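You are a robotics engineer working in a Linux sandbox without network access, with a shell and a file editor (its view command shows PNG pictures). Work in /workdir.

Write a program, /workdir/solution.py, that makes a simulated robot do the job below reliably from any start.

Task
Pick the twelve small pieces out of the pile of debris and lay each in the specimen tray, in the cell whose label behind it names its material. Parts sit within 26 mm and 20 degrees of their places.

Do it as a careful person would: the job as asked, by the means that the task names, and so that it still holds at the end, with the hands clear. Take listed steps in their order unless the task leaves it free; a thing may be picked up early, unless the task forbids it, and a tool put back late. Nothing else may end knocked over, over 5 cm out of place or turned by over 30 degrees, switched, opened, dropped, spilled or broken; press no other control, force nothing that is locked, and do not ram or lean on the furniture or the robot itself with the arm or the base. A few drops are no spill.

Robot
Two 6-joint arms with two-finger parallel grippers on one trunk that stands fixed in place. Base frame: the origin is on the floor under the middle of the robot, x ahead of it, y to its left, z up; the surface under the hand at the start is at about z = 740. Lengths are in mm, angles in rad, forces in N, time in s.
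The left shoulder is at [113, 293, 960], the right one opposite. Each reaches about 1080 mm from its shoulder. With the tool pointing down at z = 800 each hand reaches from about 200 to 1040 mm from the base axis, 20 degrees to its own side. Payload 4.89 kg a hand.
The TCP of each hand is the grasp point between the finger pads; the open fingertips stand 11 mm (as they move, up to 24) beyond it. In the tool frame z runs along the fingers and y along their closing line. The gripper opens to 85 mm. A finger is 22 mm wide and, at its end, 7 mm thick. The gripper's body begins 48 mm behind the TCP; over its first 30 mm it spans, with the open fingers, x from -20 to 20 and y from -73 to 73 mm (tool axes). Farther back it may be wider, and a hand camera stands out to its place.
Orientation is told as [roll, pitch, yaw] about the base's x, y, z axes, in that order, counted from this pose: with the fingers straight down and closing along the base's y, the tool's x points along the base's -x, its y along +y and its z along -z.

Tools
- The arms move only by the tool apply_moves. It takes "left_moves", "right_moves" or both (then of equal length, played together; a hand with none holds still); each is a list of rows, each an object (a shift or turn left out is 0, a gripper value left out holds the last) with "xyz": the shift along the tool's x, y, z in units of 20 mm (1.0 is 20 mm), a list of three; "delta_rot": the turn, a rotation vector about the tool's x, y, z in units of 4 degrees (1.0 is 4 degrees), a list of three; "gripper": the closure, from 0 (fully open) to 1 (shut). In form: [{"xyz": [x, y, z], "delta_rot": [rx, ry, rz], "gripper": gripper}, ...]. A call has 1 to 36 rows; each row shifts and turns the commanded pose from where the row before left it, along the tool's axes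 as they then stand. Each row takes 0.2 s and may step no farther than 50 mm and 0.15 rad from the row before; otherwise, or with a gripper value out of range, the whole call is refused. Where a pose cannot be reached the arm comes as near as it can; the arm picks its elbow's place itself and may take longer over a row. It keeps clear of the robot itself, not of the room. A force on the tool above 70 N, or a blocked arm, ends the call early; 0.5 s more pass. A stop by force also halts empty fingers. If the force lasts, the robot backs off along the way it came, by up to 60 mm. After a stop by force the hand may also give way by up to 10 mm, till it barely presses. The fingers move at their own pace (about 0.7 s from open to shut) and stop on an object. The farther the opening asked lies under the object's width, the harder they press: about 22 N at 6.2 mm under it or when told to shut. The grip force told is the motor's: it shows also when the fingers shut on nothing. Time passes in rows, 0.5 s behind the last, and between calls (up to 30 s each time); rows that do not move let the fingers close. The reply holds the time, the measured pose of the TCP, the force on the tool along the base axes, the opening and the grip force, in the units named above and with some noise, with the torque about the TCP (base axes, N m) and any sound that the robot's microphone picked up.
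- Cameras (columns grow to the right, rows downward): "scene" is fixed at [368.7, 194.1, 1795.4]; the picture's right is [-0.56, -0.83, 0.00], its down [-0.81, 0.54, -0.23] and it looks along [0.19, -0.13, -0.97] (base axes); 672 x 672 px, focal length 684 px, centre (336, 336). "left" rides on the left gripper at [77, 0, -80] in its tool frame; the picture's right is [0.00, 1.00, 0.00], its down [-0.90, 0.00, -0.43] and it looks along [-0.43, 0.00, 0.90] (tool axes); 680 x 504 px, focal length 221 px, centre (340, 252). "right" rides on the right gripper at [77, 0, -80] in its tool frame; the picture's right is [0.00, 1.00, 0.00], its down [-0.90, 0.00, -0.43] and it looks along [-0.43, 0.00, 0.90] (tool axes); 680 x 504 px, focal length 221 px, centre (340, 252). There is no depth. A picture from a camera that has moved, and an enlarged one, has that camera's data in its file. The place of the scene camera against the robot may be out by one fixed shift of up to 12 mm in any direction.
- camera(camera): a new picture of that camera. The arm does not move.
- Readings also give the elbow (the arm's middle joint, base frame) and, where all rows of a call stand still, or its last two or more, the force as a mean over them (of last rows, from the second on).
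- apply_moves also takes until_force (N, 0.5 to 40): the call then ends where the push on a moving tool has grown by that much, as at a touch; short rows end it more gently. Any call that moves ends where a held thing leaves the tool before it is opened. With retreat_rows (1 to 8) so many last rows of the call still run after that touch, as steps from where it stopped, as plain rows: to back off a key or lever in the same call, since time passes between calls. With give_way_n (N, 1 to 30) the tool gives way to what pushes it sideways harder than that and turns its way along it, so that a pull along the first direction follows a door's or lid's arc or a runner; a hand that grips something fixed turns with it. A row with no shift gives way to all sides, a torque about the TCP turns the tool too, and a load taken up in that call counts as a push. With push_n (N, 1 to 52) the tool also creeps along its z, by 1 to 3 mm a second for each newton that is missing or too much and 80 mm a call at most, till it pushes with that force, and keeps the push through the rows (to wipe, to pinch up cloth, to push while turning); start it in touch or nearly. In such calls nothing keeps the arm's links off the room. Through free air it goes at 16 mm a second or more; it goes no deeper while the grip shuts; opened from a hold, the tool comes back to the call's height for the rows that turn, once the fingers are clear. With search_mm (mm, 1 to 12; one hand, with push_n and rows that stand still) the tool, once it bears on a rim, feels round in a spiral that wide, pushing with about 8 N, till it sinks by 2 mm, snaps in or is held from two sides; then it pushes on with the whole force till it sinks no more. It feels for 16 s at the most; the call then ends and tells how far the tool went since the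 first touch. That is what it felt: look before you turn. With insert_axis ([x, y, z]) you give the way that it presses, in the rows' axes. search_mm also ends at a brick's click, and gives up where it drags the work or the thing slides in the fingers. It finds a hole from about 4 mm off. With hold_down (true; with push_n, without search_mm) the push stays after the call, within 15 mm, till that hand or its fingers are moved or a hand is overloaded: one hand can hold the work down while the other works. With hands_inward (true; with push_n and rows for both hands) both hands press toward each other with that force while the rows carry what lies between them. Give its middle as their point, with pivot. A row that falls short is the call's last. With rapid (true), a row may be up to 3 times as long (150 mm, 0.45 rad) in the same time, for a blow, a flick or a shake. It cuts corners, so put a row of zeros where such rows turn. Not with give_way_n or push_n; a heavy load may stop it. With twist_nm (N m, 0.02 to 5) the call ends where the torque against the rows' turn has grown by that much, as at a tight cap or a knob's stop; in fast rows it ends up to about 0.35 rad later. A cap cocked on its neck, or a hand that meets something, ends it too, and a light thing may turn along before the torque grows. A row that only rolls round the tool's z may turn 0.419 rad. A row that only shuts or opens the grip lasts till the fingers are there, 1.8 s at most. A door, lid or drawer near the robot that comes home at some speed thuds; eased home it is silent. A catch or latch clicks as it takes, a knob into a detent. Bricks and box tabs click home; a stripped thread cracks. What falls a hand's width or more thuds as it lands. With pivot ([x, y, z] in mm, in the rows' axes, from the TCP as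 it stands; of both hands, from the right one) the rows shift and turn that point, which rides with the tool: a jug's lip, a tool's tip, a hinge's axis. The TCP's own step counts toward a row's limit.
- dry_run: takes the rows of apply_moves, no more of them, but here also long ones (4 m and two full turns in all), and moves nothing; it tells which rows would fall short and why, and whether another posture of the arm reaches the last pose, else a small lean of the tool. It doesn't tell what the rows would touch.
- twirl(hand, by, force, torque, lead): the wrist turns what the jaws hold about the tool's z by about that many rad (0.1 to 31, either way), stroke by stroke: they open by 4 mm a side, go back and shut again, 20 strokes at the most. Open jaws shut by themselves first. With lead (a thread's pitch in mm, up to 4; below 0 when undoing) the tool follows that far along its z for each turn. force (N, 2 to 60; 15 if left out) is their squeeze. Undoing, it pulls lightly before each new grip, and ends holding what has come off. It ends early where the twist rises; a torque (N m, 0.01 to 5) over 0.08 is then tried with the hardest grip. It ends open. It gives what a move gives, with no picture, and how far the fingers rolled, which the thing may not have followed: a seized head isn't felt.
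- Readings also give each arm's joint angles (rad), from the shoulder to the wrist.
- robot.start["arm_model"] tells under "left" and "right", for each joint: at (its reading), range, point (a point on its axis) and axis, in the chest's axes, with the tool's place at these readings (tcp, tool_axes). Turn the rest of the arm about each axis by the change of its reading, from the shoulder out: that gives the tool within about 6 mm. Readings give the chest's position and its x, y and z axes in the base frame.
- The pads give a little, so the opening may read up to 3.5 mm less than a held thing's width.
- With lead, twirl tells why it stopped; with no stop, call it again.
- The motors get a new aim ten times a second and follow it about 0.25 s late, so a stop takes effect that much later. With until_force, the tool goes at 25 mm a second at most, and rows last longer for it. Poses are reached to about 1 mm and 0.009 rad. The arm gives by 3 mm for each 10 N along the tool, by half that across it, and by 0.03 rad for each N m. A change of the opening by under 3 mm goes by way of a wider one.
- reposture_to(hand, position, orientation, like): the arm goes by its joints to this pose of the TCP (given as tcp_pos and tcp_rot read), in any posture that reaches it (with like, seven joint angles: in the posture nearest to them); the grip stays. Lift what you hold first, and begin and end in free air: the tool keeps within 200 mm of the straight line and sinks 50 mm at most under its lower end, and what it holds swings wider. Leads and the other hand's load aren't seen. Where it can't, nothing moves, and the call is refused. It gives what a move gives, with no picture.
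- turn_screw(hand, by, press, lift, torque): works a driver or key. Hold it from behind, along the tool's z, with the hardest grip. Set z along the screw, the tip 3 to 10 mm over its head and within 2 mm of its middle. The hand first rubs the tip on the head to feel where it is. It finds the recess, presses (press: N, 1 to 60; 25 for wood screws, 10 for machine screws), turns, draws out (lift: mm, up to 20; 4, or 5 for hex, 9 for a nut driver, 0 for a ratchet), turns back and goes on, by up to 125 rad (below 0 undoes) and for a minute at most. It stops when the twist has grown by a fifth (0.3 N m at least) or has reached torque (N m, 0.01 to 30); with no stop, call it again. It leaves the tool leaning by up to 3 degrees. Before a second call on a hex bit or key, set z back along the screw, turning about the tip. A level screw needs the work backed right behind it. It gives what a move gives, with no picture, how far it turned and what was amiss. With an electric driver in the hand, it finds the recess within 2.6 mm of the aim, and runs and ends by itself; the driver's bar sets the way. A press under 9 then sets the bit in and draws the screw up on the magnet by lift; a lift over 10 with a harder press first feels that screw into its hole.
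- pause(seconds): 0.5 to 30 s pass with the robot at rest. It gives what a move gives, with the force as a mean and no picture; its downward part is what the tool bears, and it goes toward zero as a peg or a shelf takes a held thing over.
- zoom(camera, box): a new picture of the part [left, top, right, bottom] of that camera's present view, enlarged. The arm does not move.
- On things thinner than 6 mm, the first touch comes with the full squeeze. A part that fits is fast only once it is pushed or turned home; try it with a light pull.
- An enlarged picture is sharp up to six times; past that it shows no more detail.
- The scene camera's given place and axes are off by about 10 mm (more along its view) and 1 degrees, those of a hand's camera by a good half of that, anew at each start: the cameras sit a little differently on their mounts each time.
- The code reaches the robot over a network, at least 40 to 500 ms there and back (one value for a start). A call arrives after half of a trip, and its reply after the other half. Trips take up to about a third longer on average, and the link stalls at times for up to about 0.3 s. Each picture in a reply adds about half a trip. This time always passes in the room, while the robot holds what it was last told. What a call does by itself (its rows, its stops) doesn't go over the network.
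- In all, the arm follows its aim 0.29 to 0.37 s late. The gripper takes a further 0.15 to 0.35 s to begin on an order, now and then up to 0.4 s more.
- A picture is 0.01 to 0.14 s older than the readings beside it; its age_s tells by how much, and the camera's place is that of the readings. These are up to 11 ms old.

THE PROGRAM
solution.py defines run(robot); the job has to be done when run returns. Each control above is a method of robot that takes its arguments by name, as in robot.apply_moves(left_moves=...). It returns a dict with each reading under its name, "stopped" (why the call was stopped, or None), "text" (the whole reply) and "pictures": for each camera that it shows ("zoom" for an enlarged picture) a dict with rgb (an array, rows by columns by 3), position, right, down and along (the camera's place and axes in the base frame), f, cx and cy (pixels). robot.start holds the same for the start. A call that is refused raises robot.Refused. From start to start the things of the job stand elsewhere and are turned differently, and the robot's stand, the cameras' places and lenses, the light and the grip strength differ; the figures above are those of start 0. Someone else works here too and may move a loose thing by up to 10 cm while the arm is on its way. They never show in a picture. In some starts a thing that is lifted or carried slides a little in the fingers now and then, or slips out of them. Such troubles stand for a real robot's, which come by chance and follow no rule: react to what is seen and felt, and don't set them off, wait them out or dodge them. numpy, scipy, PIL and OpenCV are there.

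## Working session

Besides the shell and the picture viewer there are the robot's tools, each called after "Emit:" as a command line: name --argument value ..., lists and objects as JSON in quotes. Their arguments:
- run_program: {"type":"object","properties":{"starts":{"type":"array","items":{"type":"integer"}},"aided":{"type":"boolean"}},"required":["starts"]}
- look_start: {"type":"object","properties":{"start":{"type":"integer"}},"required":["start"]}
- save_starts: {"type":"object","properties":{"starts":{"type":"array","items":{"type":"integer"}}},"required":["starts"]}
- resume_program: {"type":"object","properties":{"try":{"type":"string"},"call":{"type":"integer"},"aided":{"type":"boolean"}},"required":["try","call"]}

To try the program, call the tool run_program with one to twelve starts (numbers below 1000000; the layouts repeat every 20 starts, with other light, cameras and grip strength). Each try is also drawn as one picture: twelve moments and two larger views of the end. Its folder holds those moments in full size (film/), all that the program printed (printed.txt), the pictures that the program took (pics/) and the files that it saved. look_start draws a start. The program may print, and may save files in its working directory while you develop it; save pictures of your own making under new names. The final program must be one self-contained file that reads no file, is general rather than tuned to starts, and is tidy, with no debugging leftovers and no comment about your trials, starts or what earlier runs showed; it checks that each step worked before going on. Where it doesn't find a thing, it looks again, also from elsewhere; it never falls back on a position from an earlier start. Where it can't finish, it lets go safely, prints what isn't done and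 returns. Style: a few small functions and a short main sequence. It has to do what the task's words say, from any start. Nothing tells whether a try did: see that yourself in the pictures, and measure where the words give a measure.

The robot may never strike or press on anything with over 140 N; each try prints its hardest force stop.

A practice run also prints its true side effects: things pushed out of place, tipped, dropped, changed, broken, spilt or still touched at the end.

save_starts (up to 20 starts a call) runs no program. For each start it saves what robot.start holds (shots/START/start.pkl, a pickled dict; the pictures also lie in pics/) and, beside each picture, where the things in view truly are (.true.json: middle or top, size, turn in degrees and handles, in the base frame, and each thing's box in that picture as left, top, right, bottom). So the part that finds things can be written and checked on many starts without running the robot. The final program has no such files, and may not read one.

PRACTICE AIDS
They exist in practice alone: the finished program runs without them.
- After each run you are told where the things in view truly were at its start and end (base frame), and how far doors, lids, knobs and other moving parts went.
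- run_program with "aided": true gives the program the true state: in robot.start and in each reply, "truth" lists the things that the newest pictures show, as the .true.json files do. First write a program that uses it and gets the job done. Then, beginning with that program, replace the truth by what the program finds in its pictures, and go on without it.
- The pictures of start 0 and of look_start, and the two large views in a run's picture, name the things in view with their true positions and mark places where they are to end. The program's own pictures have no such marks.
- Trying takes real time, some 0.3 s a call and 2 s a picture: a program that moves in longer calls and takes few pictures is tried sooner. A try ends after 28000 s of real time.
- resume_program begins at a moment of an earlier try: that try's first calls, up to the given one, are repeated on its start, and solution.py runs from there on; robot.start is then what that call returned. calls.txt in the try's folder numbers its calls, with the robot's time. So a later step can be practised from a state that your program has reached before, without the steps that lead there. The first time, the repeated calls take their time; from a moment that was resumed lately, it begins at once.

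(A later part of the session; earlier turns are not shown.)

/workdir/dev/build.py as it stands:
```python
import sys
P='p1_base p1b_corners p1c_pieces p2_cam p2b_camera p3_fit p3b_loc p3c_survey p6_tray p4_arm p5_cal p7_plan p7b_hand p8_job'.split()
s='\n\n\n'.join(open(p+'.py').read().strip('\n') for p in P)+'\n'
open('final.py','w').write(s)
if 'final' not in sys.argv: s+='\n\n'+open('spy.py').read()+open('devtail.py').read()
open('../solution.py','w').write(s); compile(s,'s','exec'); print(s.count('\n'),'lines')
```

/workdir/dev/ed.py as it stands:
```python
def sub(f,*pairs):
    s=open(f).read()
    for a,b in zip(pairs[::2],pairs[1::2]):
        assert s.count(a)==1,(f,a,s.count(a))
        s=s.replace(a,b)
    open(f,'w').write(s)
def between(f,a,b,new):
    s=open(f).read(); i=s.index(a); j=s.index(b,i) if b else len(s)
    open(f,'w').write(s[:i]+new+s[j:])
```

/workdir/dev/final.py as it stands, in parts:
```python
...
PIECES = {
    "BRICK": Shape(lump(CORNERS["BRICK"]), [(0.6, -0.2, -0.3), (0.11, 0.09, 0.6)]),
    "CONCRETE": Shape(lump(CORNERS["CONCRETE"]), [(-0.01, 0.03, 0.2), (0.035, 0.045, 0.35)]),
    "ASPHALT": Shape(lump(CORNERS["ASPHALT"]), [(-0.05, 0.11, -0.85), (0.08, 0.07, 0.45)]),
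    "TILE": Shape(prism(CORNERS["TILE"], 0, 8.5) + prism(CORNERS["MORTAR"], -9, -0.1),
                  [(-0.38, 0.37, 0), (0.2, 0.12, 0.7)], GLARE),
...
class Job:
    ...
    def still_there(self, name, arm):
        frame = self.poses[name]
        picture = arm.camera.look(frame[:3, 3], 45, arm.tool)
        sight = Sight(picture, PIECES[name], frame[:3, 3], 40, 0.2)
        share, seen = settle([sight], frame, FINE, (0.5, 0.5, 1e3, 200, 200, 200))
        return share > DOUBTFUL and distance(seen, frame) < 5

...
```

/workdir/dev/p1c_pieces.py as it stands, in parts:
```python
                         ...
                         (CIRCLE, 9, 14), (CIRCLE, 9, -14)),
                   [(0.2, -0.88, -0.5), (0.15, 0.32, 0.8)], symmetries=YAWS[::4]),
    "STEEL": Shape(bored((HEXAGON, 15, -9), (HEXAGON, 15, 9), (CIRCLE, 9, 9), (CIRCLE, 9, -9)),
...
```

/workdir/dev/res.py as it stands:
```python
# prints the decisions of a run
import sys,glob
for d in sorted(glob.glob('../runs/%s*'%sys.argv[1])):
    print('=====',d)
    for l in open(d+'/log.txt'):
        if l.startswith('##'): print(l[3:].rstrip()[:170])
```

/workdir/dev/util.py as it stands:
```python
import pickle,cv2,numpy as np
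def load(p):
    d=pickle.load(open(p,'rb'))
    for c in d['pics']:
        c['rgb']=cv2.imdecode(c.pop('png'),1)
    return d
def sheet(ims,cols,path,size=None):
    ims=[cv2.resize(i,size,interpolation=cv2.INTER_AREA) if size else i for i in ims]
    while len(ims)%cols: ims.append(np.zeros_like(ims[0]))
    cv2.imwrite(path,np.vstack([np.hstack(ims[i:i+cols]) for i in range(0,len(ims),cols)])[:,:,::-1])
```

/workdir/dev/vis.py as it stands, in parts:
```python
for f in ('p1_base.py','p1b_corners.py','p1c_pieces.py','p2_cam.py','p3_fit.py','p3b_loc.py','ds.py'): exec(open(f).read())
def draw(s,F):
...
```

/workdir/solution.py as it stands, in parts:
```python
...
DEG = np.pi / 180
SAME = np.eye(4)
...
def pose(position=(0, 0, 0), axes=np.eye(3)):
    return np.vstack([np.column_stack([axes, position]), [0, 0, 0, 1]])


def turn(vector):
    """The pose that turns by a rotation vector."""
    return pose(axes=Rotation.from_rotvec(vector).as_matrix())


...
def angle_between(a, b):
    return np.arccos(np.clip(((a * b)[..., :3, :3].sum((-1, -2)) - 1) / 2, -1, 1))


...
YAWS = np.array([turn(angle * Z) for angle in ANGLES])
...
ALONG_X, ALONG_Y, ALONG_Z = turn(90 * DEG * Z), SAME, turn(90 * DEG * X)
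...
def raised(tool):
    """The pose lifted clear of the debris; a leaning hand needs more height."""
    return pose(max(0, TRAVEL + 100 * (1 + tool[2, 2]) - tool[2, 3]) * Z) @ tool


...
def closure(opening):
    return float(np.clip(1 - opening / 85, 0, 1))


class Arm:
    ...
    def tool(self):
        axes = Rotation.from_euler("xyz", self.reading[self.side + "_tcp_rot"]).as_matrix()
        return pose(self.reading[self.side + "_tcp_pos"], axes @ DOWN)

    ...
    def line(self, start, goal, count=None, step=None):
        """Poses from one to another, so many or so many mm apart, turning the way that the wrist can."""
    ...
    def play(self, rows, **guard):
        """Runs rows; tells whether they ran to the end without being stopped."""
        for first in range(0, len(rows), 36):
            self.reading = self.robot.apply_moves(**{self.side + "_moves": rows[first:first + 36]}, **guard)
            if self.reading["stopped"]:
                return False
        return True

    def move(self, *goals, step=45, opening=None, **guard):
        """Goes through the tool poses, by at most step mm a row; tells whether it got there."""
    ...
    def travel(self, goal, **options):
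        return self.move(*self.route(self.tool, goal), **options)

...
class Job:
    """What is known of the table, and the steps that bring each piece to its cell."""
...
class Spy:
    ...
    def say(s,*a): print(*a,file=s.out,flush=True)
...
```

```bash
cd /workdir/dev; export OMP_NUM_THREADS=1 OPENBLAS_NUM_THREADS=1; cat > moved.py <<'E'
# first sightings against the layout's true places
import json,glob,re,sys,numpy as np
N=dict(zip('BRICK CONCRETE ASPHALT TILE PLASTER FOAM PINE CHIPBOARD PLASTIC COPPER BRASS STEEL'.split(),['brick lump', 'concrete lump', 'asphalt lump', 'tile shard', 'plaster chunk', 'insulation chunk', 'pine stub', 'chipboard corner', 'waste pipe ring', 'copper elbow', 'brass fitting', 'rusty nut']))
for d in sorted(g for a in sys.argv[1:] for g in glob.glob('../runs/%s*'%a)):
    s=int(d.split('start')[1]); T={}
    for f in glob.glob('../shots/%d/pics/*.true.json'%(s%20)):
        for x in json.load(open(f))['things']: T[x['name']]=x
    L=[l for l in open(d+'/log.txt') if l.startswith('##')]; out={}; last={}
    for l in L:
        w=l.split()
        if w[2]=='locate': last[w[3]]=[float(x) for x in re.findall(r'-?\d+\.?\d*',l)][5:8]
        if w[2]=='plan' and w[3] not in out:
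            t=T.get(N[w[3]]); out[w[3]]=round(float(np.linalg.norm(np.subtract(last[w[3]],t.get('centre') or t.get('top'))[:2])),1) if t else None
    print(d[8:],list(out.values()))
E
python moved.py 013 014 016; cat o1.txt | wc -l
```

```text
013_start17 [1.0, 0.4, 0.7, 0.6, 0.4, 0.6, 0.7]
013_start2 [1.0, 1.0, 0.6, 0.8, 0.3, 0.3, 0.2, 0.4, 0.5, 4.4, 0.1, 0.4]
013_start4 [0.9, 1.1, 0.0, 0.6, 0.6, 0.8, 0.8, 0.5, 0.3, 4.7, 0.6, 0.7]
013_start9 [0.4, 0.8, 0.8, 0.7, 0.4, 0.4, 0.8, 0.3, 0.2, 4.6, 0.1, 0.6]
014_start10 [0.9, 0.5, 1.0, 1.0, 0.1, 0.6, 0.8, 0.3, 0.3, 4.1, 0.7, 0.2]
014_start11 [0.8, 0.1, 1.3, 0.4, 0.2, 0.7, 0.9, 0.3, 0.7, 4.9, 0.4, 0.7]
014_start14 [0.4, 0.7, 0.9, 0.2, 0.3, 0.5, 0.4, 0.8, 0.7, 4.6, 0.8, 0.7]
014_start17 [0.9, 0.4, 0.5, 0.7, 0.5, 0.8, 0.6, 0.3, 0.2, 4.1, 0.3, 0.7]
014_start6 [0.8, 0.8, 0.6, 0.2, 0.7, 0.0, 0.4, 0.5, 0.6, 3.5, 0.4, 0.4]
014_start8 [0.5, 0.6, 0.6, 0.9, 0.6, 0.9, 0.1, 0.7, 0.5, 5.0, 0.4, 0.7]
016_start101 [0.6, 1.0, 1.6, 0.6, 0.8, 0.6, 0.6, 4.6, 0.2, 0.4]
016_start1019 [0.6, 0.9, 1.3, 0.5, 1.2, 0.5, 1.2, 1.4, 0.4, 3.9, 1.1, 0.2]
016_start1120 [0.4, 0.5, 0.1, 0.4, 0.3, 0.8, 0.3, 0.2, 0.1, 4.9, 0.3, 0.4]
016_start1222 [0.8, 1.2, 0.5, 0.7, 0.4, 0.5, 0.2, 0.4, 0.4, 4.4, 0.3, 0.1]
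016_start203 [0.7, 0.4, 0.5, 0.9, 0.5, 0.5, 0.4, 0.1, 0.4, 3.9, 0.1, 0.4]
016_start305 [0.9, 0.2, 0.3, 0.6, 0.6, 1.1, 0.3, 0.8, 0.7, 4.8, 1.0, 0.7]
016_start407 [1.2, 0.4, 0.1, 0.5, 0.3, 0.5, 0.7, 0.3, 0.7, 3.5, 0.3, 0.5]
016_start512 [0.3, 0.7, 1.1, 0.6, 0.5, 0.2, 0.7, 0.4, 0.8, 4.4, 0.6, 0.3]
016_start613 [0.1, 0.5, 0.4, 0.7, 0.7, 0.7, 0.4, 0.8, 0.4, 4.5, 0.5, 0.3]
016_start715 [0.2, 1.3, 1.0, 0.3, 0.8, 0.3, 1.0, 0.2, 0.8, 5.2, 0.7, 0.7]
016_start816 [0.4, 0.9, 0.3, 0.7, 0.7, 0.4, 0.8, 0.5, 0.5, 4.5, 0.5, 0.6]
016_start918 [1.2, 0.8, 0.5, 0.1, 0.3, 0.5, 0.3, 0.4, 0.7, 4.0, 0.6, 0.5]
13
```

```bash
cd /workdir/dev; sleep 560; wc -l o1.txt
```

```text
276 o1.txt
```

```bash
cd /workdir/dev; export OMP_NUM_THREADS=1 OPENBLAS_NUM_THREADS=1; sleep 60; pgrep -f t_re.py; wc -l o1.txt; cat > t_re2.py <<'E'
import pickle,numpy as np
from final import *
np.set_printoptions(precision=2,suppress=True,linewidth=200)
R=pickle.load(open('re016.pkl','rb'))+pickle.load(open('re101.pkl','rb'))
for name,shape in PIECES.items():
    T=[r for r in R if r['name']==name and r['new']>0.43]
    for exp in (False,True):
        S=[r for r in T if r['exp']==exp]
        c=np.array([np.median(c,0) for r in S for c in r['cols']])
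        print('%-10s'%name,'cell ' if exp else 'table',len(S),'old %.2f/%.2f new %.2f/%.2f'%(min(r['old'] for r in S),np.mean([r['old'] for r in S]),min(r['new'] for r in S),np.mean([r['new'] for r in S])),'col',np.median(c,0),c.std(0),'tint',*shape.tints[0])
print(sorted([(round(r['new'],2),r['name'],r['run']) for r in R if r['new']<=0.43])[-8:])
E
python t_re2.py
```

```text
5220
301 o1.txt
BRICK      table 9 old 0.49/0.62 new 0.59/0.64 col [ 0.64 -0.23 -0.22] [0.01 0.01 0.15] tint (0.6, -0.2, -0.3) (0.11, 0.09, 0.6)
BRICK      cell  16 old 0.52/0.58 new 0.52/0.58 col [ 0.64 -0.23 -0.26] [0.01 0.01 0.22] tint (0.6, -0.2, -0.3) (0.11, 0.09, 0.6)
CONCRETE   table 8 old 0.53/0.60 new 0.54/0.60 col [-0.    0.02  0.28] [0.   0.01 0.17] tint (-0.01, 0.03, 0.2) (0.035, 0.045, 0.35)
CONCRETE   cell  16 old 0.43/0.51 new 0.46/0.51 col [0.01 0.02 0.21] [0.   0.01 0.19] tint (-0.01, 0.03, 0.2) (0.035, 0.045, 0.35)
ASPHALT    table 8 old 0.51/0.67 new 0.62/0.64 col [-0.02  0.08 -0.81] [0.01 0.01 0.14] tint (-0.05, 0.11, -0.85) (0.08, 0.07, 0.45)
ASPHALT    cell  16 old 0.45/0.54 new 0.47/0.52 col [-0.02  0.08 -0.78] [0.01 0.01 0.18] tint (-0.05, 0.11, -0.85) (0.08, 0.07, 0.45)
TILE       table 8 old 0.55/0.61 new 0.53/0.61 col [-0.29  0.36  0.28] [0.07 0.05 0.28] tint (-0.38, 0.37, 0) (0.2, 0.12, 0.7)
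TILE       cell  17 old 0.50/0.56 new 0.51/0.56 col [-0.26  0.34  0.33] [0.05 0.03 0.18] tint (-0.38, 0.37, 0) (0.2, 0.12, 0.7)
PLASTER    table 9 old 0.33/0.59 new 0.61/0.67 col [0.   0.05 0.66] [0.01 0.01 0.16] tint (-0.01, 0.05, 0.55) (0.06, 0.05, 0.4)
PLASTER    cell  15 old 0.58/0.62 new 0.59/0.61 col [0.01 0.04 0.6 ] [0.01 0.01 0.15] tint (-0.01, 0.05, 0.55) (0.06, 0.05, 0.4)
FOAM       table 9 old 0.31/0.67 new 0.58/0.70 col [0.26 0.13 0.51] [0.01 0.01 0.11] tint (0.26, 0.13, 0.35) (0.06, 0.05, 0.55)
FOAM       cell  18 old 0.32/0.59 new 0.54/0.61 col [0.26 0.12 0.45] [0.01 0.01 0.12] tint (0.26, 0.13, 0.35) (0.06, 0.05, 0.55)
PINE       table 8 old 0.52/0.59 new 0.53/0.59 col [ 0.13 -0.2   0.3 ] [0.01 0.01 0.2 ] tint (0.12, -0.18, 0.2) (0.04, 0.06, 0.6)
PINE       cell  17 old 0.46/0.51 new 0.48/0.52 col [ 0.13 -0.2   0.34] [0.01 0.01 0.19] tint (0.12, -0.18, 0.2) (0.04, 0.06, 0.6)
CHIPBOARD  table 9 old 0.32/0.58 new 0.57/0.61 col [ 0.14 -0.2  -0.06] [0.   0.01 0.17] tint (0.11, -0.17, -0.2) (0.05, 0.06, 0.6)
CHIPBOARD  cell  15 old 0.48/0.53 new 0.48/0.51 col [ 0.14 -0.19 -0.04] [0.   0.01 0.18] tint (0.11, -0.17, -0.2) (0.05, 0.06, 0.6)
PLASTIC    table 8 old 0.45/0.59 new 0.55/0.62 col [ 0.53 -0.34 -0.65] [0.03 0.04 0.19] tint (0.56, -0.34, -0.5) (0.17, 0.15, 0.7)
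PLASTIC    cell  16 old 0.46/0.63 new 0.57/0.65 col [ 0.57 -0.43 -0.7 ] [0.03 0.06 0.2 ] tint (0.56, -0.34, -0.5) (0.17, 0.15, 0.7)
COPPER     table 8 old 0.50/0.66 new 0.64/0.68 col [ 0.48 -0.31 -0.37] [0.   0.01 0.08] tint (0.45, -0.29, -0.2) (0.11, 0.12, 0.7)
COPPER     cell  16 old 0.49/0.57 new 0.49/0.55 col [ 0.5  -0.33 -0.44] [0.01 0.01 0.12] tint (0.45, -0.29, -0.2) (0.11, 0.12, 0.7)
BRASS      table 8 old 0.51/0.66 new 0.64/0.69 col [ 0.2  -0.81 -0.63] [0.03 0.06 0.19] tint (0.2, -0.88, -0.5) (0.15, 0.32, 0.8)
BRASS      cell  18 old 0.54/0.66 new 0.62/0.68 col [ 0.22 -0.81 -0.37] [0.02 0.02 0.2 ] tint (0.2, -0.88, -0.5) (0.15, 0.32, 0.8)
STEEL      table 8 old 0.66/0.68 new 0.66/0.68 col [0.09 0.02 0.05] [0.   0.   0.11] tint (0.08, 0.01, -0.3) (0.04, 0.06, 0.7)
STEEL      cell  17 old 0.26/0.53 new 0.50/0.56 col [ 0.1   0.02 -0.01] [0.01 0.01 0.22] tint (0.08, 0.01, -0.3) (0.04, 0.06, 0.7)
[(np.float64(0.31), 'CHIPBOARD', '016_start101'), (np.float64(0.31), 'STEEL', '016_start101'), (np.float64(0.32), 'CHIPBOARD', '016_start101'), (np.float64(0.32), 'CHIPBOARD', '016_start101'), (np.float64(0.33), 'PLASTER', '016_start101'), (np.float64(0.35), 'PINE', '016_start305'), (np.float64(0.36), 'CHIPBOARD', '016_start101'), (np.float64(0.41), 'CHIPBOARD', '016_start101')]
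```

```bash
cd /workdir/dev; export OMP_NUM_THREADS=1 OPENBLAS_NUM_THREADS=1; pkill -f t_re.py; python - <<'E'
from ed import *
sub('p1c_pieces.py','(0.6, -0.2, -0.3)','(0.62, -0.22, -0.3)','(-0.01, 0.03, 0.2)','(0, 0.025, 0.2)','(-0.05, 0.11, -0.85)','(-0.03, 0.09, -0.85)',
'(-0.01, 0.05, 0.55)','(0, 0.05, 0.55)','(0.12, -0.18, 0.2)','(0.125, -0.19, 0.2)','(0.11, -0.17, -0.2)','(0.13, -0.185, -0.2)','(0.45, -0.29, -0.2)','(0.47, -0.3, -0.25)','(0.08, 0.01, -0.3)','(0.09, 0.015, -0.25)',
'''(0.15, 0.32, 0.8)], symmetries=YAWS[::4]),''','''(0.15, 0.32, 0.8)], symmetries=YAWS[::4], holds=[ALONG_X, ALONG_Z]),''')
E
cat > faults.py <<'E'


# ---- development only: lets pieces fall or sit askew in the fingers, to practise recovery
_run2=run
def run(robot):
    g=globals(); rng=np.random.default_rng(int(robot.start['left_tcp_pos'][0]*10+robot.start['left_tcp_pos'][1]*77)%100000)
    todo={n:k for n,k in zip(rng.permutation(list(PIECES)),['drop']*7+['askew']*3)}
    deliver,bring0,fetch=Job.deliver,g['bring'],Job.fetch; now={}
    def bring(arm,end):
        if now.get('kind')=='drop':
            now['kind']=None; f=rng.choice([0,0.5,0.8,0.9,1.0])
            arm.move(raised(arm.tool),step=15)
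            way=arm.line(arm.tool,raised(end),count=21); 
            if f: arm.travel(way[int(f*20)],step=30)
            arm.play([{'gripper':closure(arm.opening+5)}]); arm.play([{'gripper':1.0}])
            arm.robot.say('## 0 FAULT drop',now['name'],f,arm.tool[:3,3]); return False
        return bring0(arm,end)
    def dl(job,name,move):
        now.update(name=name,kind=todo.pop(name,None))
        if now['kind']=='askew':
            e=turn(rng.choice([-1,1])*rng.uniform(8,25)*DEG*Y)@pose([rng.uniform(-5,5),0,rng.uniform(0,8)])
            move.arm.robot.say('## 0 FAULT askew',name,e[:3,3],angle_between(e,SAME)/DEG); move=move._replace(end=move.end@e)
        return deliver(job,name,move)
    g['bring']=bring; Job.deliver=dl
    _run2(robot)
E
python - <<'E'
from ed import *
sub('build.py',"open('../solution.py','w')","if 'faults' in sys.argv: s+=open('faults.py').read()\nopen('../solution.py','w')")
E
python build.py faults
```

```text
1168 lines
```

Emit:
run_program --starts '[40,43,45]' --aided true

```text
start 40: the program ran to its end; ended at 2000 s after 956 calls; force stops 0; side effects: none; picture: runs/017_start40/film.png
truly, at the start (base frame, mm): brick lump middle [615.0, -99.0, 755.0], turned -135.0 degrees; concrete lump middle [497.0, 455.0, 755.0], turned -127.0 degrees; asphalt lump middle [355.0, -222.0, 753.0], turned -127.0 degrees; tile shard middle [682.0, 344.0, 749.0], turned 90.0 degrees; plaster chunk middle [624.0, 15.0, 752.0], turned 44.0 degrees; insulation chunk middle [421.0, 489.0, 756.0], turned 147.0 degrees; pine stub middle [384.0, 333.0, 752.0], turned -42.0 degrees; chipboard corner middle [374.0, -295.0, 749.0], turned 94.0 degrees; waste pipe ring middle [595.0, 86.0, 752.0], turned -67.0 degrees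; copper elbow middle [605.0, 183.0, 751.0], turned 148.0 degrees; brass fitting middle [587.0, -230.0, 763.0], turned 118.0 degrees; rusty nut middle [392.0, 420.0, 749.0], turned -92.0 degrees; plastic moulding middle [589.0, 577.0, 779.0], turned -115.0 degrees; old slat middle [596.0, 579.0, 770.0], turned -109.0 degrees; plywood slab middle [559.0, 581.0, 758.0], turned -1.0 degrees; plasterboard slab middle [555.0, 568.0, 746.0], turned -13.0 degrees
truly, at the end (base frame, mm): brick lump middle [484.0, 219.0, 763.0], turned 0.0 degrees; concrete lump middle [490.0, 152.0, 763.0], turned 1.0 degrees; asphalt lump middle [483.0, 83.0, 761.0], turned -1.0 degrees; tile shard middle [481.0, 16.0, 757.0], turned -1.0 degrees; plaster chunk middle [491.0, -46.0, 760.0], turned 1.0 degrees; insulation chunk middle [479.0, -118.0, 764.0], turned 2.0 degrees; pine stub middle [401.0, 218.0, 760.0], turned 0.0 degrees; chipboard corner middle [402.0, 151.0, 757.0], turned 0.0 degrees; waste pipe ring middle [402.0, 83.0, 760.0], turned -60.0 degrees; copper elbow middle [471.0, 52.0, 777.0], turned 134.0 degrees; brass fitting middle [400.0, -44.0, 762.0], turned 59.0 degrees; rusty nut middle [406.0, -116.0, 757.0], turned -3.0 degrees; plastic moulding middle [593.0, 567.0, 779.0], turned -124.0 degrees; plywood slab middle [559.0, 582.0, 758.0], turned -1.0 degrees; plasterboard slab middle [555.0, 568.0, 746.0], turned -13.0 degrees; old slat middle [600.0, 574.0, 770.0], turned -116.0 degrees
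Not in their cells: COPPER

start 43: the program ran to its end; ended at 1630 s after 724 calls; force stops 0; side effects: none; picture: runs/017_start43/film.png
truly, at the start (base frame, mm): brick lump middle [393.0, -326.0, 755.0], turned -94.0 degrees; concrete lump middle [458.0, 463.0, 768.0], turned 64.0 degrees; asphalt lump middle [352.0, -189.0, 753.0], turned 160.0 degrees; tile shard middle [577.0, 288.0, 749.0], turned 50.0 degrees; plaster chunk middle [551.0, 69.0, 752.0], turned -180.0 degrees; insulation chunk middle [349.0, 524.0, 756.0], turned -24.0 degrees; pine stub middle [484.0, 389.0, 764.0], turned -64.0 degrees; chipboard corner middle [559.0, -85.0, 749.0], turned -104.0 degrees; waste pipe ring middle [540.0, 145.0, 752.0], turned 137.0 degrees; copper elbow middle [527.0, -18.0, 751.0], turned -88.0 degrees; brass fitting middle [588.0, -4.0, 754.0], turned 115.0 degrees; rusty nut middle [373.0, 444.0, 749.0], turned 135.0 degrees; old slat middle [755.0, 397.0, 788.0], turned -144.0 degrees; long pine slat middle [724.0, 395.0, 773.0], turned -42.0 degrees; long pine slat middle [723.0, 282.0, 770.0], turned -152.0 degrees; hardboard slab middle [691.0, 260.0, 761.0], turned -119.0 degrees
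truly, at the end (base frame, mm): brick lump middle [433.0, 267.0, 763.0], turned 0.0 degrees; concrete lump middle [435.0, 200.0, 763.0], turned 0.0 degrees; asphalt lump middle [445.0, 133.0, 761.0], turned -2.0 degrees; tile shard middle [436.0, 66.0, 757.0], turned 0.0 degrees; plaster chunk middle [439.0, 0.0, 760.0], turned -1.0 degrees; insulation chunk middle [436.0, -68.0, 764.0], turned 4.0 degrees; pine stub middle [355.0, 267.0, 760.0], turned 0.0 degrees; chipboard corner middle [354.0, 200.0, 757.0], turned 0.0 degrees; waste pipe ring middle [354.0, 132.0, 760.0], turned 104.0 degrees; copper elbow middle [367.0, 67.0, 759.0], turned 5.0 degrees; brass fitting middle [354.0, -2.0, 762.0], turned 119.0 degrees; rusty nut middle [356.0, -68.0, 757.0], turned -119.0 degrees; plastic moulding middle [539.0, 627.0, 779.0], turned -115.0 degrees; plywood slab middle [509.0, 631.0, 758.0], turned -1.0 degrees; old slat middle [546.0, 629.0, 770.0], turned -109.0 degrees; plasterboard slab middle [505.0, 618.0, 746.0], turned -13.0 degrees
All twelve pieces lie in their cells.

start 45: the program ran to its end; ended at 1924 s after 740 calls; force stops 0; side effects: none; picture: runs/017_start45/film.png
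truly, at the start (base frame, mm): brick lump middle [458.0, -346.0, 755.0], turned -77.0 degrees; concrete lump middle [560.0, 347.0, 768.0], turned -31.0 degrees; asphalt lump middle [520.0, -381.0, 753.0], turned -24.0 degrees; tile shard middle [697.0, 143.0, 749.0], turned -39.0 degrees; plaster chunk middle [744.0, -68.0, 752.0], turned -103.0 degrees; insulation chunk middle [476.0, 292.0, 756.0], turned 35.0 degrees; pine stub middle [654.0, 391.0, 759.0], turned 156.0 degrees; chipboard corner middle [494.0, -522.0, 749.0], turned 15.0 degrees; waste pipe ring middle [688.0, 33.0, 752.0], turned -138.0 degrees; copper elbow middle [705.0, -188.0, 751.0], turned -77.0 degrees; brass fitting middle [501.0, -260.0, 754.0], turned -69.0 degrees; rusty nut middle [499.0, 429.0, 749.0], turned -76.0 degrees; plywood slab middle [660.0, -308.0, 745.0], turned -170.0 degrees; plasterboard slab middle [643.0, 317.0, 746.0], turned 0.0 degrees; specimen tray middle [550.0, 0.0, 752.0], turned -90.0 degrees; old slat middle [803.0, -378.0, 776.0], turned -113.0 degrees
truly, at the end (base frame, mm): brick lump middle [498.0, 433.0, 776.0], turned 30.0 degrees; concrete lump middle [530.0, 391.0, 775.0], turned 30.0 degrees; asphalt lump middle [559.0, 333.0, 774.0], turned 29.0 degrees; tile shard middle [593.0, 273.0, 769.0], turned 31.0 degrees; plaster chunk middle [624.0, 214.0, 772.0], turned 29.0 degrees; insulation chunk middle [650.0, 152.0, 777.0], turned 27.0 degrees; pine stub middle [432.0, 400.0, 774.0], turned 30.0 degrees; chipboard corner middle [461.0, 354.0, 770.0], turned 29.0 degrees; waste pipe ring middle [486.0, 292.0, 772.0], turned -96.0 degrees; copper elbow middle [540.0, 225.0, 775.0], turned 13.0 degrees; brass fitting middle [549.0, 176.0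, 774.0], turned 24.0 degrees; rusty nut middle [585.0, 114.0, 769.0], turned -151.0 degrees
Stopped early: the tray was lost from sight
Not in their cells: BRICK, PINE, COPPER
```

```bash
cd /workdir/dev; python res.py 017_start45 | grep -v -E "read_labels|hover|out_of_reach None|still_there.*True" | awk '!/fit_tray/ || NR%1==0' | sed -e 's/ true \[\[/ T[/' | cut -c1-150 | awk '/fit_tray/{k=$0; sub(/.*T\[/,"",k); sub(/ [0-9]+s$/,"",k); if(k==last) next; last=k} {print}' | head -150
```

```text
===== ../runs/017_start45
16 fit_tray [549.    0.5 764.1] yaw -0.05 T[550.0, 0.0, 752.0], -90.0] 3s
30 find_tray None 13s
35 leads BRICK [[461, -347], [694, 30], [714, -182]] 5s
39 locate BRICK at [ 461. -347.  754.] exp False -> 0.65 [ 457.8 -345.7  754.5] yaw -77 tilt 1 3s
39 plan BRICK spots 0 cost 0.3 right lean 1/0 w 31.8 gap 12 d 6.0 start [ 458. -346.  772.] end [582. 168. 780.] 0s
44 pick True w 31.5/31.8 err [-0.6 -0.   0. ] 0s
0 FAULT drop BRICK 1.0 [582.8 167.4 838.8]
48 bring False w 0.1 0s
51 release 34.8 0s
58 locate BRICK at [583. 168. 755.] exp True -> 0.48 [580.8 151.8 764.2] yaw -0 tilt 88 4s
62 locate BRICK at [581. 152. 764.] exp True -> 0.43 [580.5 151.7 764.4] yaw -0 tilt 89 5s
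67 leads BRICK [[584, 156], [712, -182], [694, 31]] 7s
71 locate BRICK at [584. 156. 754.] exp False -> 0.48 [580.8 151.7 764.1] yaw -0 tilt 88 4s
75 locate BRICK at [581. 152. 764.] exp False -> 0.44 [580.6 151.6 764.9] yaw -0 tilt 89 4s
80 locate BRICK at [ 712. -182.  754.] exp False -> 0.18 [ 717.5 -177.5  761.1] yaw 18 tilt 22 5s
85 locate BRICK at [694.  31. 754.] exp False -> 0.18 [688.   42.9 764.8] yaw -114 tilt 95 4s
95 leads BRICK [] 3s
100 leads BRICK [] 3s
109 leads BRICK [] 2s
109 sort BRICK already False done False 51s
115 leads CONCRETE [[562, 353], [439, 618], [744, -67], [442, 78]] 5s
119 locate CONCRETE at [562. 353. 754.] exp False -> 0.56 [559.1 347.4 767.2] yaw -30 tilt 1 2s
119 plan CONCRETE spots 0 cost 0.1 left lean 1/0 w 34.7 gap 12 d 6.0 start [559. 347. 784.] end [583. 101. 780.] 0s
124 pick True w 35.0/34.7 err [ 0.8  0.5 -0.3] 0s
0 FAULT askew CONCRETE [0.9 0.  7.1] 17.808175784492853
126 bring True w 35.0 0s
128 bring True w 35.0 0s
135 lower w 35.0 err [12.   0.3 10.3] 0s
138 release 39.0 0s
143 locate CONCRETE at [583. 101. 763.] exp True -> 0.51 [587.3 101.5 763.2] yaw -2 tilt 1 2s
143 sort CONCRETE already False done True 11s
149 leads ASPHALT [[522, -382], [404, -402], [400, 390], [400, 333]] 7s
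153 locate ASPHALT at [ 522. -382.  754.] exp False -> 0.66 [ 519.5 -381.4  753. ] yaw -24 tilt 0 3s
153 plan ASPHALT spots 0 cost 0.3 right lean 0/0 w 34.0 gap 12 d 4.0 start [ 519. -381.  772.] end [583.  34. 780.] 0s
158 pick True w 33.8/34.0 err [ 0.6 -0.2  0. ] 0s
0 FAULT drop ASPHALT 0.0 [ 520.3 -380.8  839.8]
161 bring False w 0.2 0s
164 release 37.0 0s
169 locate ASPHALT at [ 520. -381.  755.] exp True -> 0.67 [ 524.9 -387.1  753.1] yaw -22 tilt 0 2s
169 plan ASPHALT spots 0 cost 0.3 right lean 0/0 w 34.0 gap 12 d 4.0 start [ 525. -387.  772.] end [582.  34. 780.] 0s
174 pick True w 34.2/34.0 err [-0.  -0.5 -0.3] 0s
176 bring True w 34.2 0s
178 bring True w 34.2 0s
180 lower w 34.2 err [0.9 0.  0.3] 0s
183 release 38.2 0s
189 locate ASPHALT at [583.  34. 761.] exp True -> 0.57 [584.   34.1 761.4] yaw -1 tilt 0 2s
189 sort ASPHALT already False done True 17s
195 leads TILE [[694, 143], [720, 598], [667, 481], [636, -47]] 5s
199 locate TILE at [694. 143. 754.] exp False -> 0.63 [696.3 143.8 748.1] yaw -38 tilt 1 2s
199 plan TILE spots 0 cost 1.1 left lean 1/0 w 33.6 gap 12 d 2.5 start [696. 144. 769.] end [583. -33. 777.] 0s
204 pick True w 33.9/33.6 err [-0.9 -0.7 -0.5] 0s
0 FAULT drop TILE 1.0 [583.3 -33.6 839.5]
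208 bring False w 0.0 0s
211 release 36.6 0s
217 locate TILE at [583. -33. 755.] exp True -> 0.57 [584.  -33.1 755.4] yaw 1 tilt 1 2s
217 sort TILE already False done True 10s
223 leads PLASTER [[744, -67], [669, 483], [729, 603], [636, -90]] 4s
227 locate PLASTER at [744. -67. 754.] exp False -> 0.72 [743.7 -68.  750.8] yaw -104 tilt 0 2s
227 plan PLASTER spots 0 cost 0.7 left lean 0/0 w 31.5 gap 12 d 2.5 start [744. -68. 772.] end [ 582. -100.  780.] 0s
233 pick True w 30.6/31.5 err [ 1.3 -0.  -0. ] 0s
235 bring True w 30.6 0s
238 bring True w 30.6 0s
240 lower w 30.6 err [ 0.2  0.2 -0.4] 0s
243 release 34.6 0s
250 locate PLASTER at [ 583. -100.  759.] exp True -> 0.64 [ 582.6 -100.   758.8] yaw -1 tilt 0 2s
250 sort PLASTER already False done True 11s
256 leads FOAM [[475, 293]] 4s
260 locate FOAM at [475. 293. 754.] exp False -> 0.67 [475.6 293.1 755.8] yaw 35 tilt 0 3s
260 plan FOAM spots 0 cost 0.2 left lean 0/0 w 36.3 gap 12 d 7.0 start [476. 293. 772.] end [ 582. -167.  780.] 0s
265 pick True w 36.0/36.3 err [ 0.8 -0.2  0.7] 0s
0 FAULT askew FOAM [1.4 0.  2.9] 15.95678016517677
267 bring True w 35.6 0s
269 bring True w 35.6 0s
271 lower w 35.6 err [0.1 0.1 5.4] 0s
274 release 39.6 0s
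280 locate FOAM at [ 582. -167.  764.] exp True -> 0.60 [ 575.1 -166.4  763.4] yaw -1 tilt 0 2s
280 sort FOAM already False done True 11s
286 leads PINE [[653, 396], [595, 558], [725, 513], [604, -289]] 6s
290 locate PINE at [653. 396. 754.] exp False -> 0.67 [653.7 391.4 759.6] yaw 156 tilt 25 3s
290 plan PINE spots 0 cost 0.9 left lean 23/15 w 26.8 gap 12 d 5.5 start [658. 397. 776.] end [494. 168. 777.] 0s
295 pick True w 28.1/26.8 err [-0.4  0.3  0.2] 0s
0 FAULT drop PINE 0.9 [510.9 190.7 844.5]
299 bring False w 0.0 0s
302 release 29.8 0s
307 locate PINE at [513. 191. 755.] exp True -> 0.30 [505.3 187.5 756.3] yaw 0 tilt 17 3s
312 leads PINE [[506, 163], [589, 558], [604, -289], [831, 166]] 4s
316 locate PINE at [506. 163. 754.] exp False -> 0.38 [507.  153.1 762.4] yaw 180 tilt 98 2s
320 locate PINE at [507. 153. 762.] exp False -> 0.54 [506.2 154.5 762.6] yaw -179 tilt 92 2s
320 plan PINE spots 0 cost inf left lean 92/0 w 26.8 gap 12 d 8.0 start [506. 170. 762.] end [500. 168. 775.] 0s
320 plan PINE spots 6 cost inf left lean 92/0 w 26.8 gap 12 d 8.0 start [506. 170. 762.] end [500. 168. 775.] 2s
320 sort PINE already False done False 22s
326 leads CHIPBOARD [[495, -522], [599, -67], [644, 513], [685, -494]] 5s
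330 locate CHIPBOARD at [ 495. -522.  754.] exp False -> 0.67 [ 493.5 -521.7  749.6] yaw 15 tilt 0 2s
330 plan CHIPBOARD spots 0 cost 1.0 right lean 0/0 w 36.4 gap 12 d 3.0 start [ 493. -522.  769.] end [501. 101. 777.] 0s
335 pick True w 37.2/36.4 err [-0.5 -0.2  0.2] 0s
0 FAULT askew CHIPBOARD [-0.   0.   4.7] 15.683809027872542
337 bring True w 37.2 0s
339 bring True w 37.2 0s
340 lower w 37.2 err [-0.1 -0.4  9.8] 0s
343 release 41.2 0s
349 locate CHIPBOARD at [500. 101. 757.] exp True -> 0.55 [508.4 101.4 757.6] yaw 0 tilt 1 1s
349 sort CHIPBOARD already False done True 12s
355 leads PLASTIC [[688, 33], [586, 158], [709, -182]] 1s
359 locate PLASTIC at [688.  33. 754.] exp False -> 0.67 [688.   33.1 751.7] yaw 116 tilt 0 1s
359 plan PLASTIC spots 0 cost 0.5 right lean 0/0 w 40.0 gap 12 d 3.0 start [688.  33. 771.] end [500.  34. 779.] 1s
365 pick True w 38.7/40.0 err [-0.3 -1.  -0.7] 0s
0 FAULT drop PLASTIC 0.9 [518.3  33.8 839.1]
369 bring False w 0.1 0s
372 release 43.0 0s
379 locate PLASTIC at [519.  34. 755.] exp True -> 0.72 [514.5  35.4 768.2] yaw -80 tilt 29 1s
379 plan PLASTIC spots 0 cost 1.5 left lean 29/0 w 40.0 gap 6 d 3.0 start [505.  35. 785.] end [500.  34. 779.] 1s
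384 pick True w 40.0/40.0 err [ 0.1  0.6 -0.9] 0s
386 bring True w 39.6 0s
388 bring True w 39.6 0s
390 lower w 39.6 err [-0.1  0.3  0.5] 0s
393 release 43.6 0s
398 locate PLASTIC at [500.  34. 760.] exp True -> 0.68 [500.2  34.6 760.2] yaw -4 tilt 0 1s
398 sort PLASTIC already False done True 9s
404 leads COPPER [[707, -184], [587, 158]] 3s
408 locate COPPER at [ 707. -184.  754.] exp False -> 0.69 [ 706.5 -184.3  749.9] yaw -77 tilt 1 2s
408 plan COPPER spots 0 cost 0.8 right lean 1/0 w 22.0 gap 12 d 4.5 start [ 724. -189.  769.] end [510. -17. 778.] 0s
413 pick True w 22.0/22.0 err [ 1.   0.4 -0.4] 0s
0 FAULT drop COPPER 0.9 [532.3 -32.2 839.3]
417 bring False w 0.2 0s
420 release 25.0 0s
425 locate COPPER at [532. -32. 755.] exp True -> 0.35 [512.6 -47.  762.8] yaw -17 tilt 40 2s
430 leads COPPER [[586, 160], [514, -50]] 3s
434 locate COPPER at [586. 160. 754.] exp False -> 0.26 [575.8 158.1 773.5] yaw -177 tilt 97 1s
439 locate COPPER at [514. -50. 754.] exp False -> 0.31 [511.2 -49.4 764.3] yaw -14 tilt 16 1s
448 leads COPPER [[596, 0]] 2s
452 locate COPPER at [596.   0. 754.] exp False -> 0.16 [594.2  23.4 758.1] yaw 92 tilt 163 2s
457 leads COPPER [] 2s
466 leads COPPER [] 2s
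466 sort COPPER already False done False 22s
472 leads BRASS [[504, -260], [824, 158], [587, 558], [717, 510]] 2s
476 locate BRASS at [ 504. -260.  754.] exp False -> 0.67 [ 500.8 -259.2  753.5] yaw -8 tilt 0 1s
476 plan BRASS spots 0 cost 0.1 right lean 0/0 w 30.0 gap 12 d 10.0 start [ 501. -259.  767.] end [ 500. -100.  775.] 0s
481 pick True w 34.6/30.0 err [-0.6 -0.8 -0.7] 0s
0 FAULT drop BRASS 0.8 [ 499.3 -132.8  839.6]
485 bring False w 0.1 0s
488 release 33.0 0s
493 locate BRASS at [ 499. -133.  755.] exp True -> 0.46 [ 506.9 -122.6  765.5] yaw 1 tilt 78 2s
497 locate BRASS at [ 507. -123.  766.] exp True -> 0.71 [ 506.4 -104.9  762.8] yaw -177 tilt 96 1s
497 plan BRASS spots 0 cost inf left lean 96/0 w 30.0 gap 12 d 10.0 start [506. -92. 761.] end [ 500. -100.  775.] 0s
497 plan BRASS spots 10 cost 8.1 right lean 7/0 w 28.0 gap 6 d 5.0 start [ 506. -103.  781.] end [ 520. -381.  776.] 2s
497 sort BRASS already False done False 10s
503 leads STEEL [[496, 425], [399, 590], [399, 530], [751, 38]] 3s
507 locate STEEL at [496. 425. 754.] exp False -> 0.69 [498.4 429.7 749.1] yaw 44 tilt 1 1s
507 plan STEEL spots 0 cost 0.1 left lean 1/0 w 30.0 gap 12 d 5.0 start [499. 430. 767.] end [ 500. -167.  775.] 0s
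```

View /workdir/runs/017_start45/film.png

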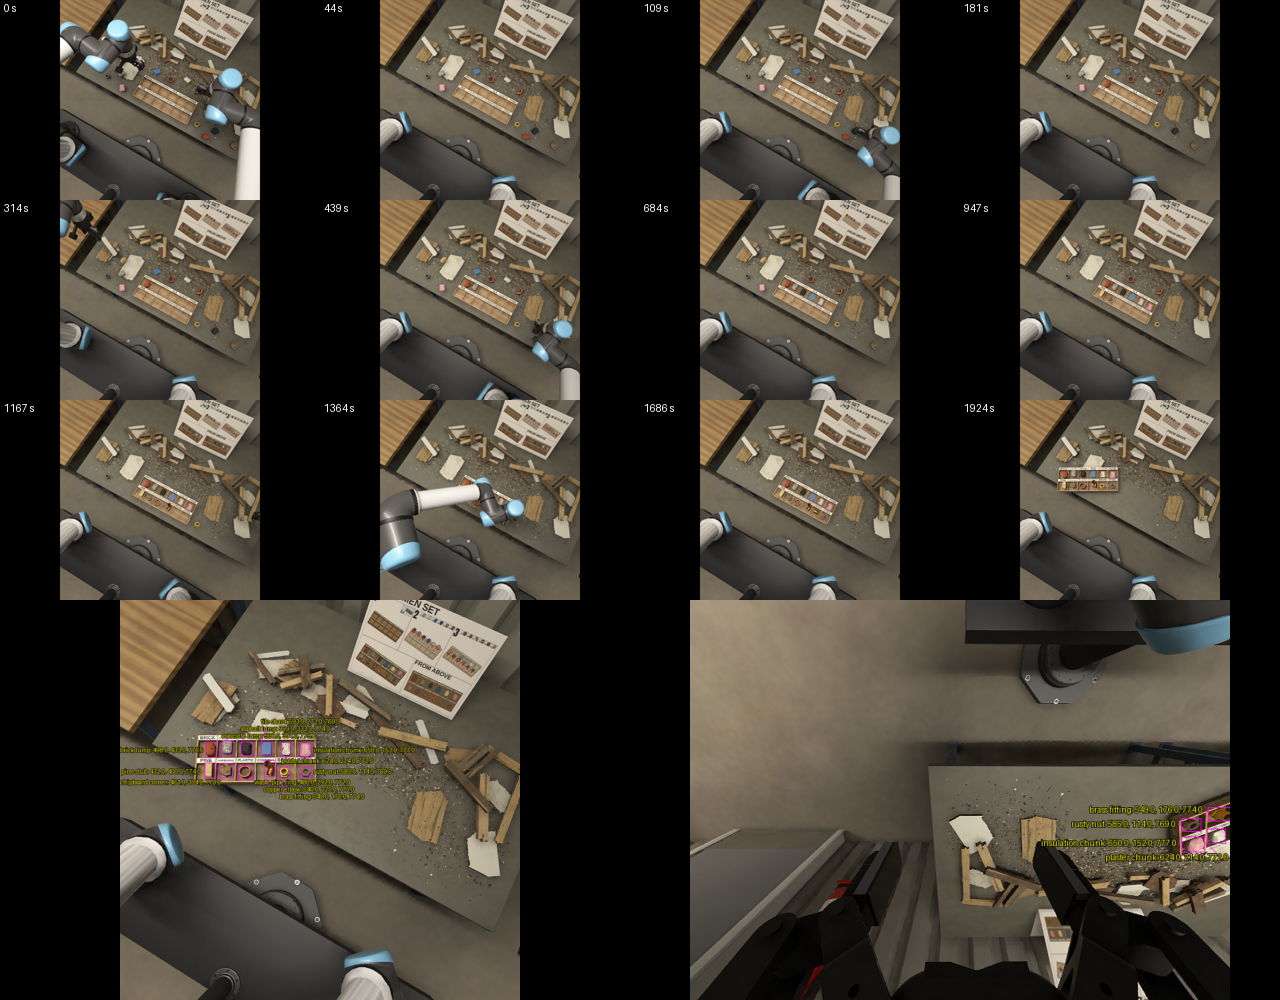

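```bash
cd /workdir/dev; cat > brief.sh <<'E'
python res.py $1 | grep -v -E "read_labels|hover|out_of_reach None|still_there.*True" | sed -e 's/ true \[\[/ T[/' | cut -c1-150 | awk '/fit_tray/{k=$0; sub(/.*T\[/,"",k); sub(/ [0-9]+s$/,"",k); if(k==last) next; last=k} {print}'
E
sh brief.sh 017_start45 | tail -n +151 | head -90
```

```text
512 pick True w 29.7/30.0 err [ 0.   0.3 -1. ] 0s
514 bring True w 29.7 0s
517 bring True w 29.7 0s
519 lower w 29.7 err [0.3 0.6 0.6] 0s
522 release 33.7 0s
528 locate STEEL at [ 502. -168.  757.] exp True -> 0.55 [ 501.  -166.7  756.4] yaw 60 tilt 1 1s
528 sort STEEL already False done True 7s
534 leads BRICK [[584, 158]] 2s
538 locate BRICK at [584. 158. 754.] exp False -> 0.49 [580.8 152.  764.5] yaw 0 tilt 88 2s
542 locate BRICK at [581. 152. 765.] exp False -> 0.41 [580.7 151.7 765.2] yaw -0 tilt 88 2s
552 leads BRICK [] 3s
557 leads BRICK [] 4s
566 leads BRICK [] 3s
566 sort BRICK already False done False 17s
571 locate CONCRETE at [587. 102. 763.] exp True -> 0.52 [587.3 101.7 762.6] yaw -2 tilt 1 2s
571 sort CONCRETE already True done True 3s
576 locate ASPHALT at [584.  34. 761.] exp True -> 0.57 [583.9  34.3 761.7] yaw -1 tilt 1 2s
576 sort ASPHALT already True done True 3s
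582 locate TILE at [584. -33. 755.] exp True -> 0.57 [584.  -33.2 756. ] yaw 1 tilt 1 3s
582 sort TILE already True done True 3s
587 locate PLASTER at [ 582. -100.  759.] exp True -> 0.62 [ 582.6 -100.1  758.8] yaw -1 tilt 0 2s
587 sort PLASTER already True done True 3s
592 locate FOAM at [ 575. -166.  763.] exp True -> 0.58 [ 575.1 -166.2  763.4] yaw -1 tilt 0 3s
592 sort FOAM already True done True 3s
598 locate PINE at [506. 154. 763.] exp True -> 0.47 [506.4 154.9 761.1] yaw -179 tilt 93 3s
598 plan PINE spots 0 cost inf left lean 93/0 w 26.8 gap 12 d 8.0 start [506. 171. 760.] end [500. 168. 775.] 0s
598 plan PINE spots 11 cost inf left lean 93/0 w 26.8 gap 12 d 8.0 start [506. 171. 760.] end [500. 168. 775.] 3s
598 sort PINE already False done False 6s
603 locate CHIPBOARD at [509. 101. 758.] exp True -> 0.56 [508.6 101.3 758. ] yaw 0 tilt 0 2s
603 sort CHIPBOARD already True done True 3s
608 locate PLASTIC at [501.  34. 760.] exp True -> 0.69 [500.3  34.7 760.3] yaw -95 tilt 0 1s
608 sort PLASTIC already True done True 2s
614 leads COPPER [[584, 158], [511, -52]] 3s
618 locate COPPER at [584. 158. 754.] exp False -> 0.24 [583.  157.  774.2] yaw 130 tilt 35 2s
623 locate COPPER at [511. -52. 754.] exp False -> 0.30 [511.  -49.5 763.4] yaw -13 tilt 17 1s
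632 leads COPPER [] 3s
637 leads COPPER [] 3s
646 leads COPPER [[597, 1]] 3s
650 locate COPPER at [597.   1. 754.] exp False -> 0.17 [593.5  24.2 763.5] yaw -91 tilt 4 1s
650 sort COPPER already False done False 17s
656 locate BRASS at [ 507. -105.  763.] exp True -> 0.73 [ 506.7 -104.7  761.9] yaw -178 tilt 97 2s
656 plan BRASS spots 0 cost inf left lean 97/0 w 30.0 gap 12 d 10.0 start [506. -91. 760.] end [ 500. -100.  775.] 0s
656 plan BRASS spots 11 cost 8.1 right lean 7/0 w 28.0 gap 6 d 5.0 start [ 506. -102.  780.] end [ 520. -381.  776.] 4s
661 pick True w 28.1/28.0 err [-1.  -0.   0.6] 0s
663 bring True w 28.1 0s
665 lower w 28.1 err [-0.2  0.3  0.6] 0s
668 release 32.1 0s
673 locate BRASS at [ 520. -381.  757.] exp True -> 0.72 [ 518.1 -380.9  754.8] yaw 150 tilt 90 2s
673 plan BRASS spots 0 cost 4.2 right lean 60/30 w 30.0 gap 12 d 5.0 start [ 526. -367.  764.] end [ 500. -109.  778.] 0s
673 plan BRASS spots 12 cost 4.2 right lean 60/30 w 30.0 gap 12 d 5.0 start [ 526. -367.  764.] end [ 500. -109.  778.] 3s
678 pick True w 34.9/30.0 err [ 0.7 -0.   0.7] 0s
680 bring True w 26.4 0s
682 bring True w 26.4 0s
683 lower w 25.8 err [0.  1.5 9.5] 0s
686 release 33.0 0s
691 locate BRASS at [ 500. -100.  762.] exp True -> 0.69 [498.9 -96.2 761.4] yaw -5 tilt 0 1s
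691 sort BRASS already False done True 15s
696 locate STEEL at [ 499. -166.  756.] exp True -> 0.58 [ 501.  -166.5  756.3] yaw 60 tilt 0 1s
696 sort STEEL already True done True 2s
702 leads BRICK [[586, 158]] 4s
706 locate BRICK at [586. 158. 754.] exp False -> 0.48 [580.9 151.8 764. ] yaw 0 tilt 88 2s
710 locate BRICK at [581. 152. 764.] exp False -> 0.46 [580.9 151.6 764.7] yaw -0 tilt 89 2s
710 plan BRICK spots 0 cost inf left lean 89/0 w 31.8 gap 12 d 11.0 start [581. 139. 765.] end [582. 168. 775.] 0s
710 plan BRICK spots 12 cost 12.7 left lean 2/0 w 29.5 gap 12 d 11.0 start [581. 152. 777.] end [498. 430. 769.] 4s
715 pick True w 34.7/29.5 err [ 0.5 -2.7  0.4] 0s
717 bring True w 34.9 0s
728 lower w 34.3 err [ 0.6  1.3 20.4] 0s
731 release 38.9 0s
732 fit_tray [548.4  -0.4 763.8] yaw 0.24 T[546.0, 286.0, 764.0], -61.0] 1s
wall 2263.261212825775 cpu 302.215074194
```

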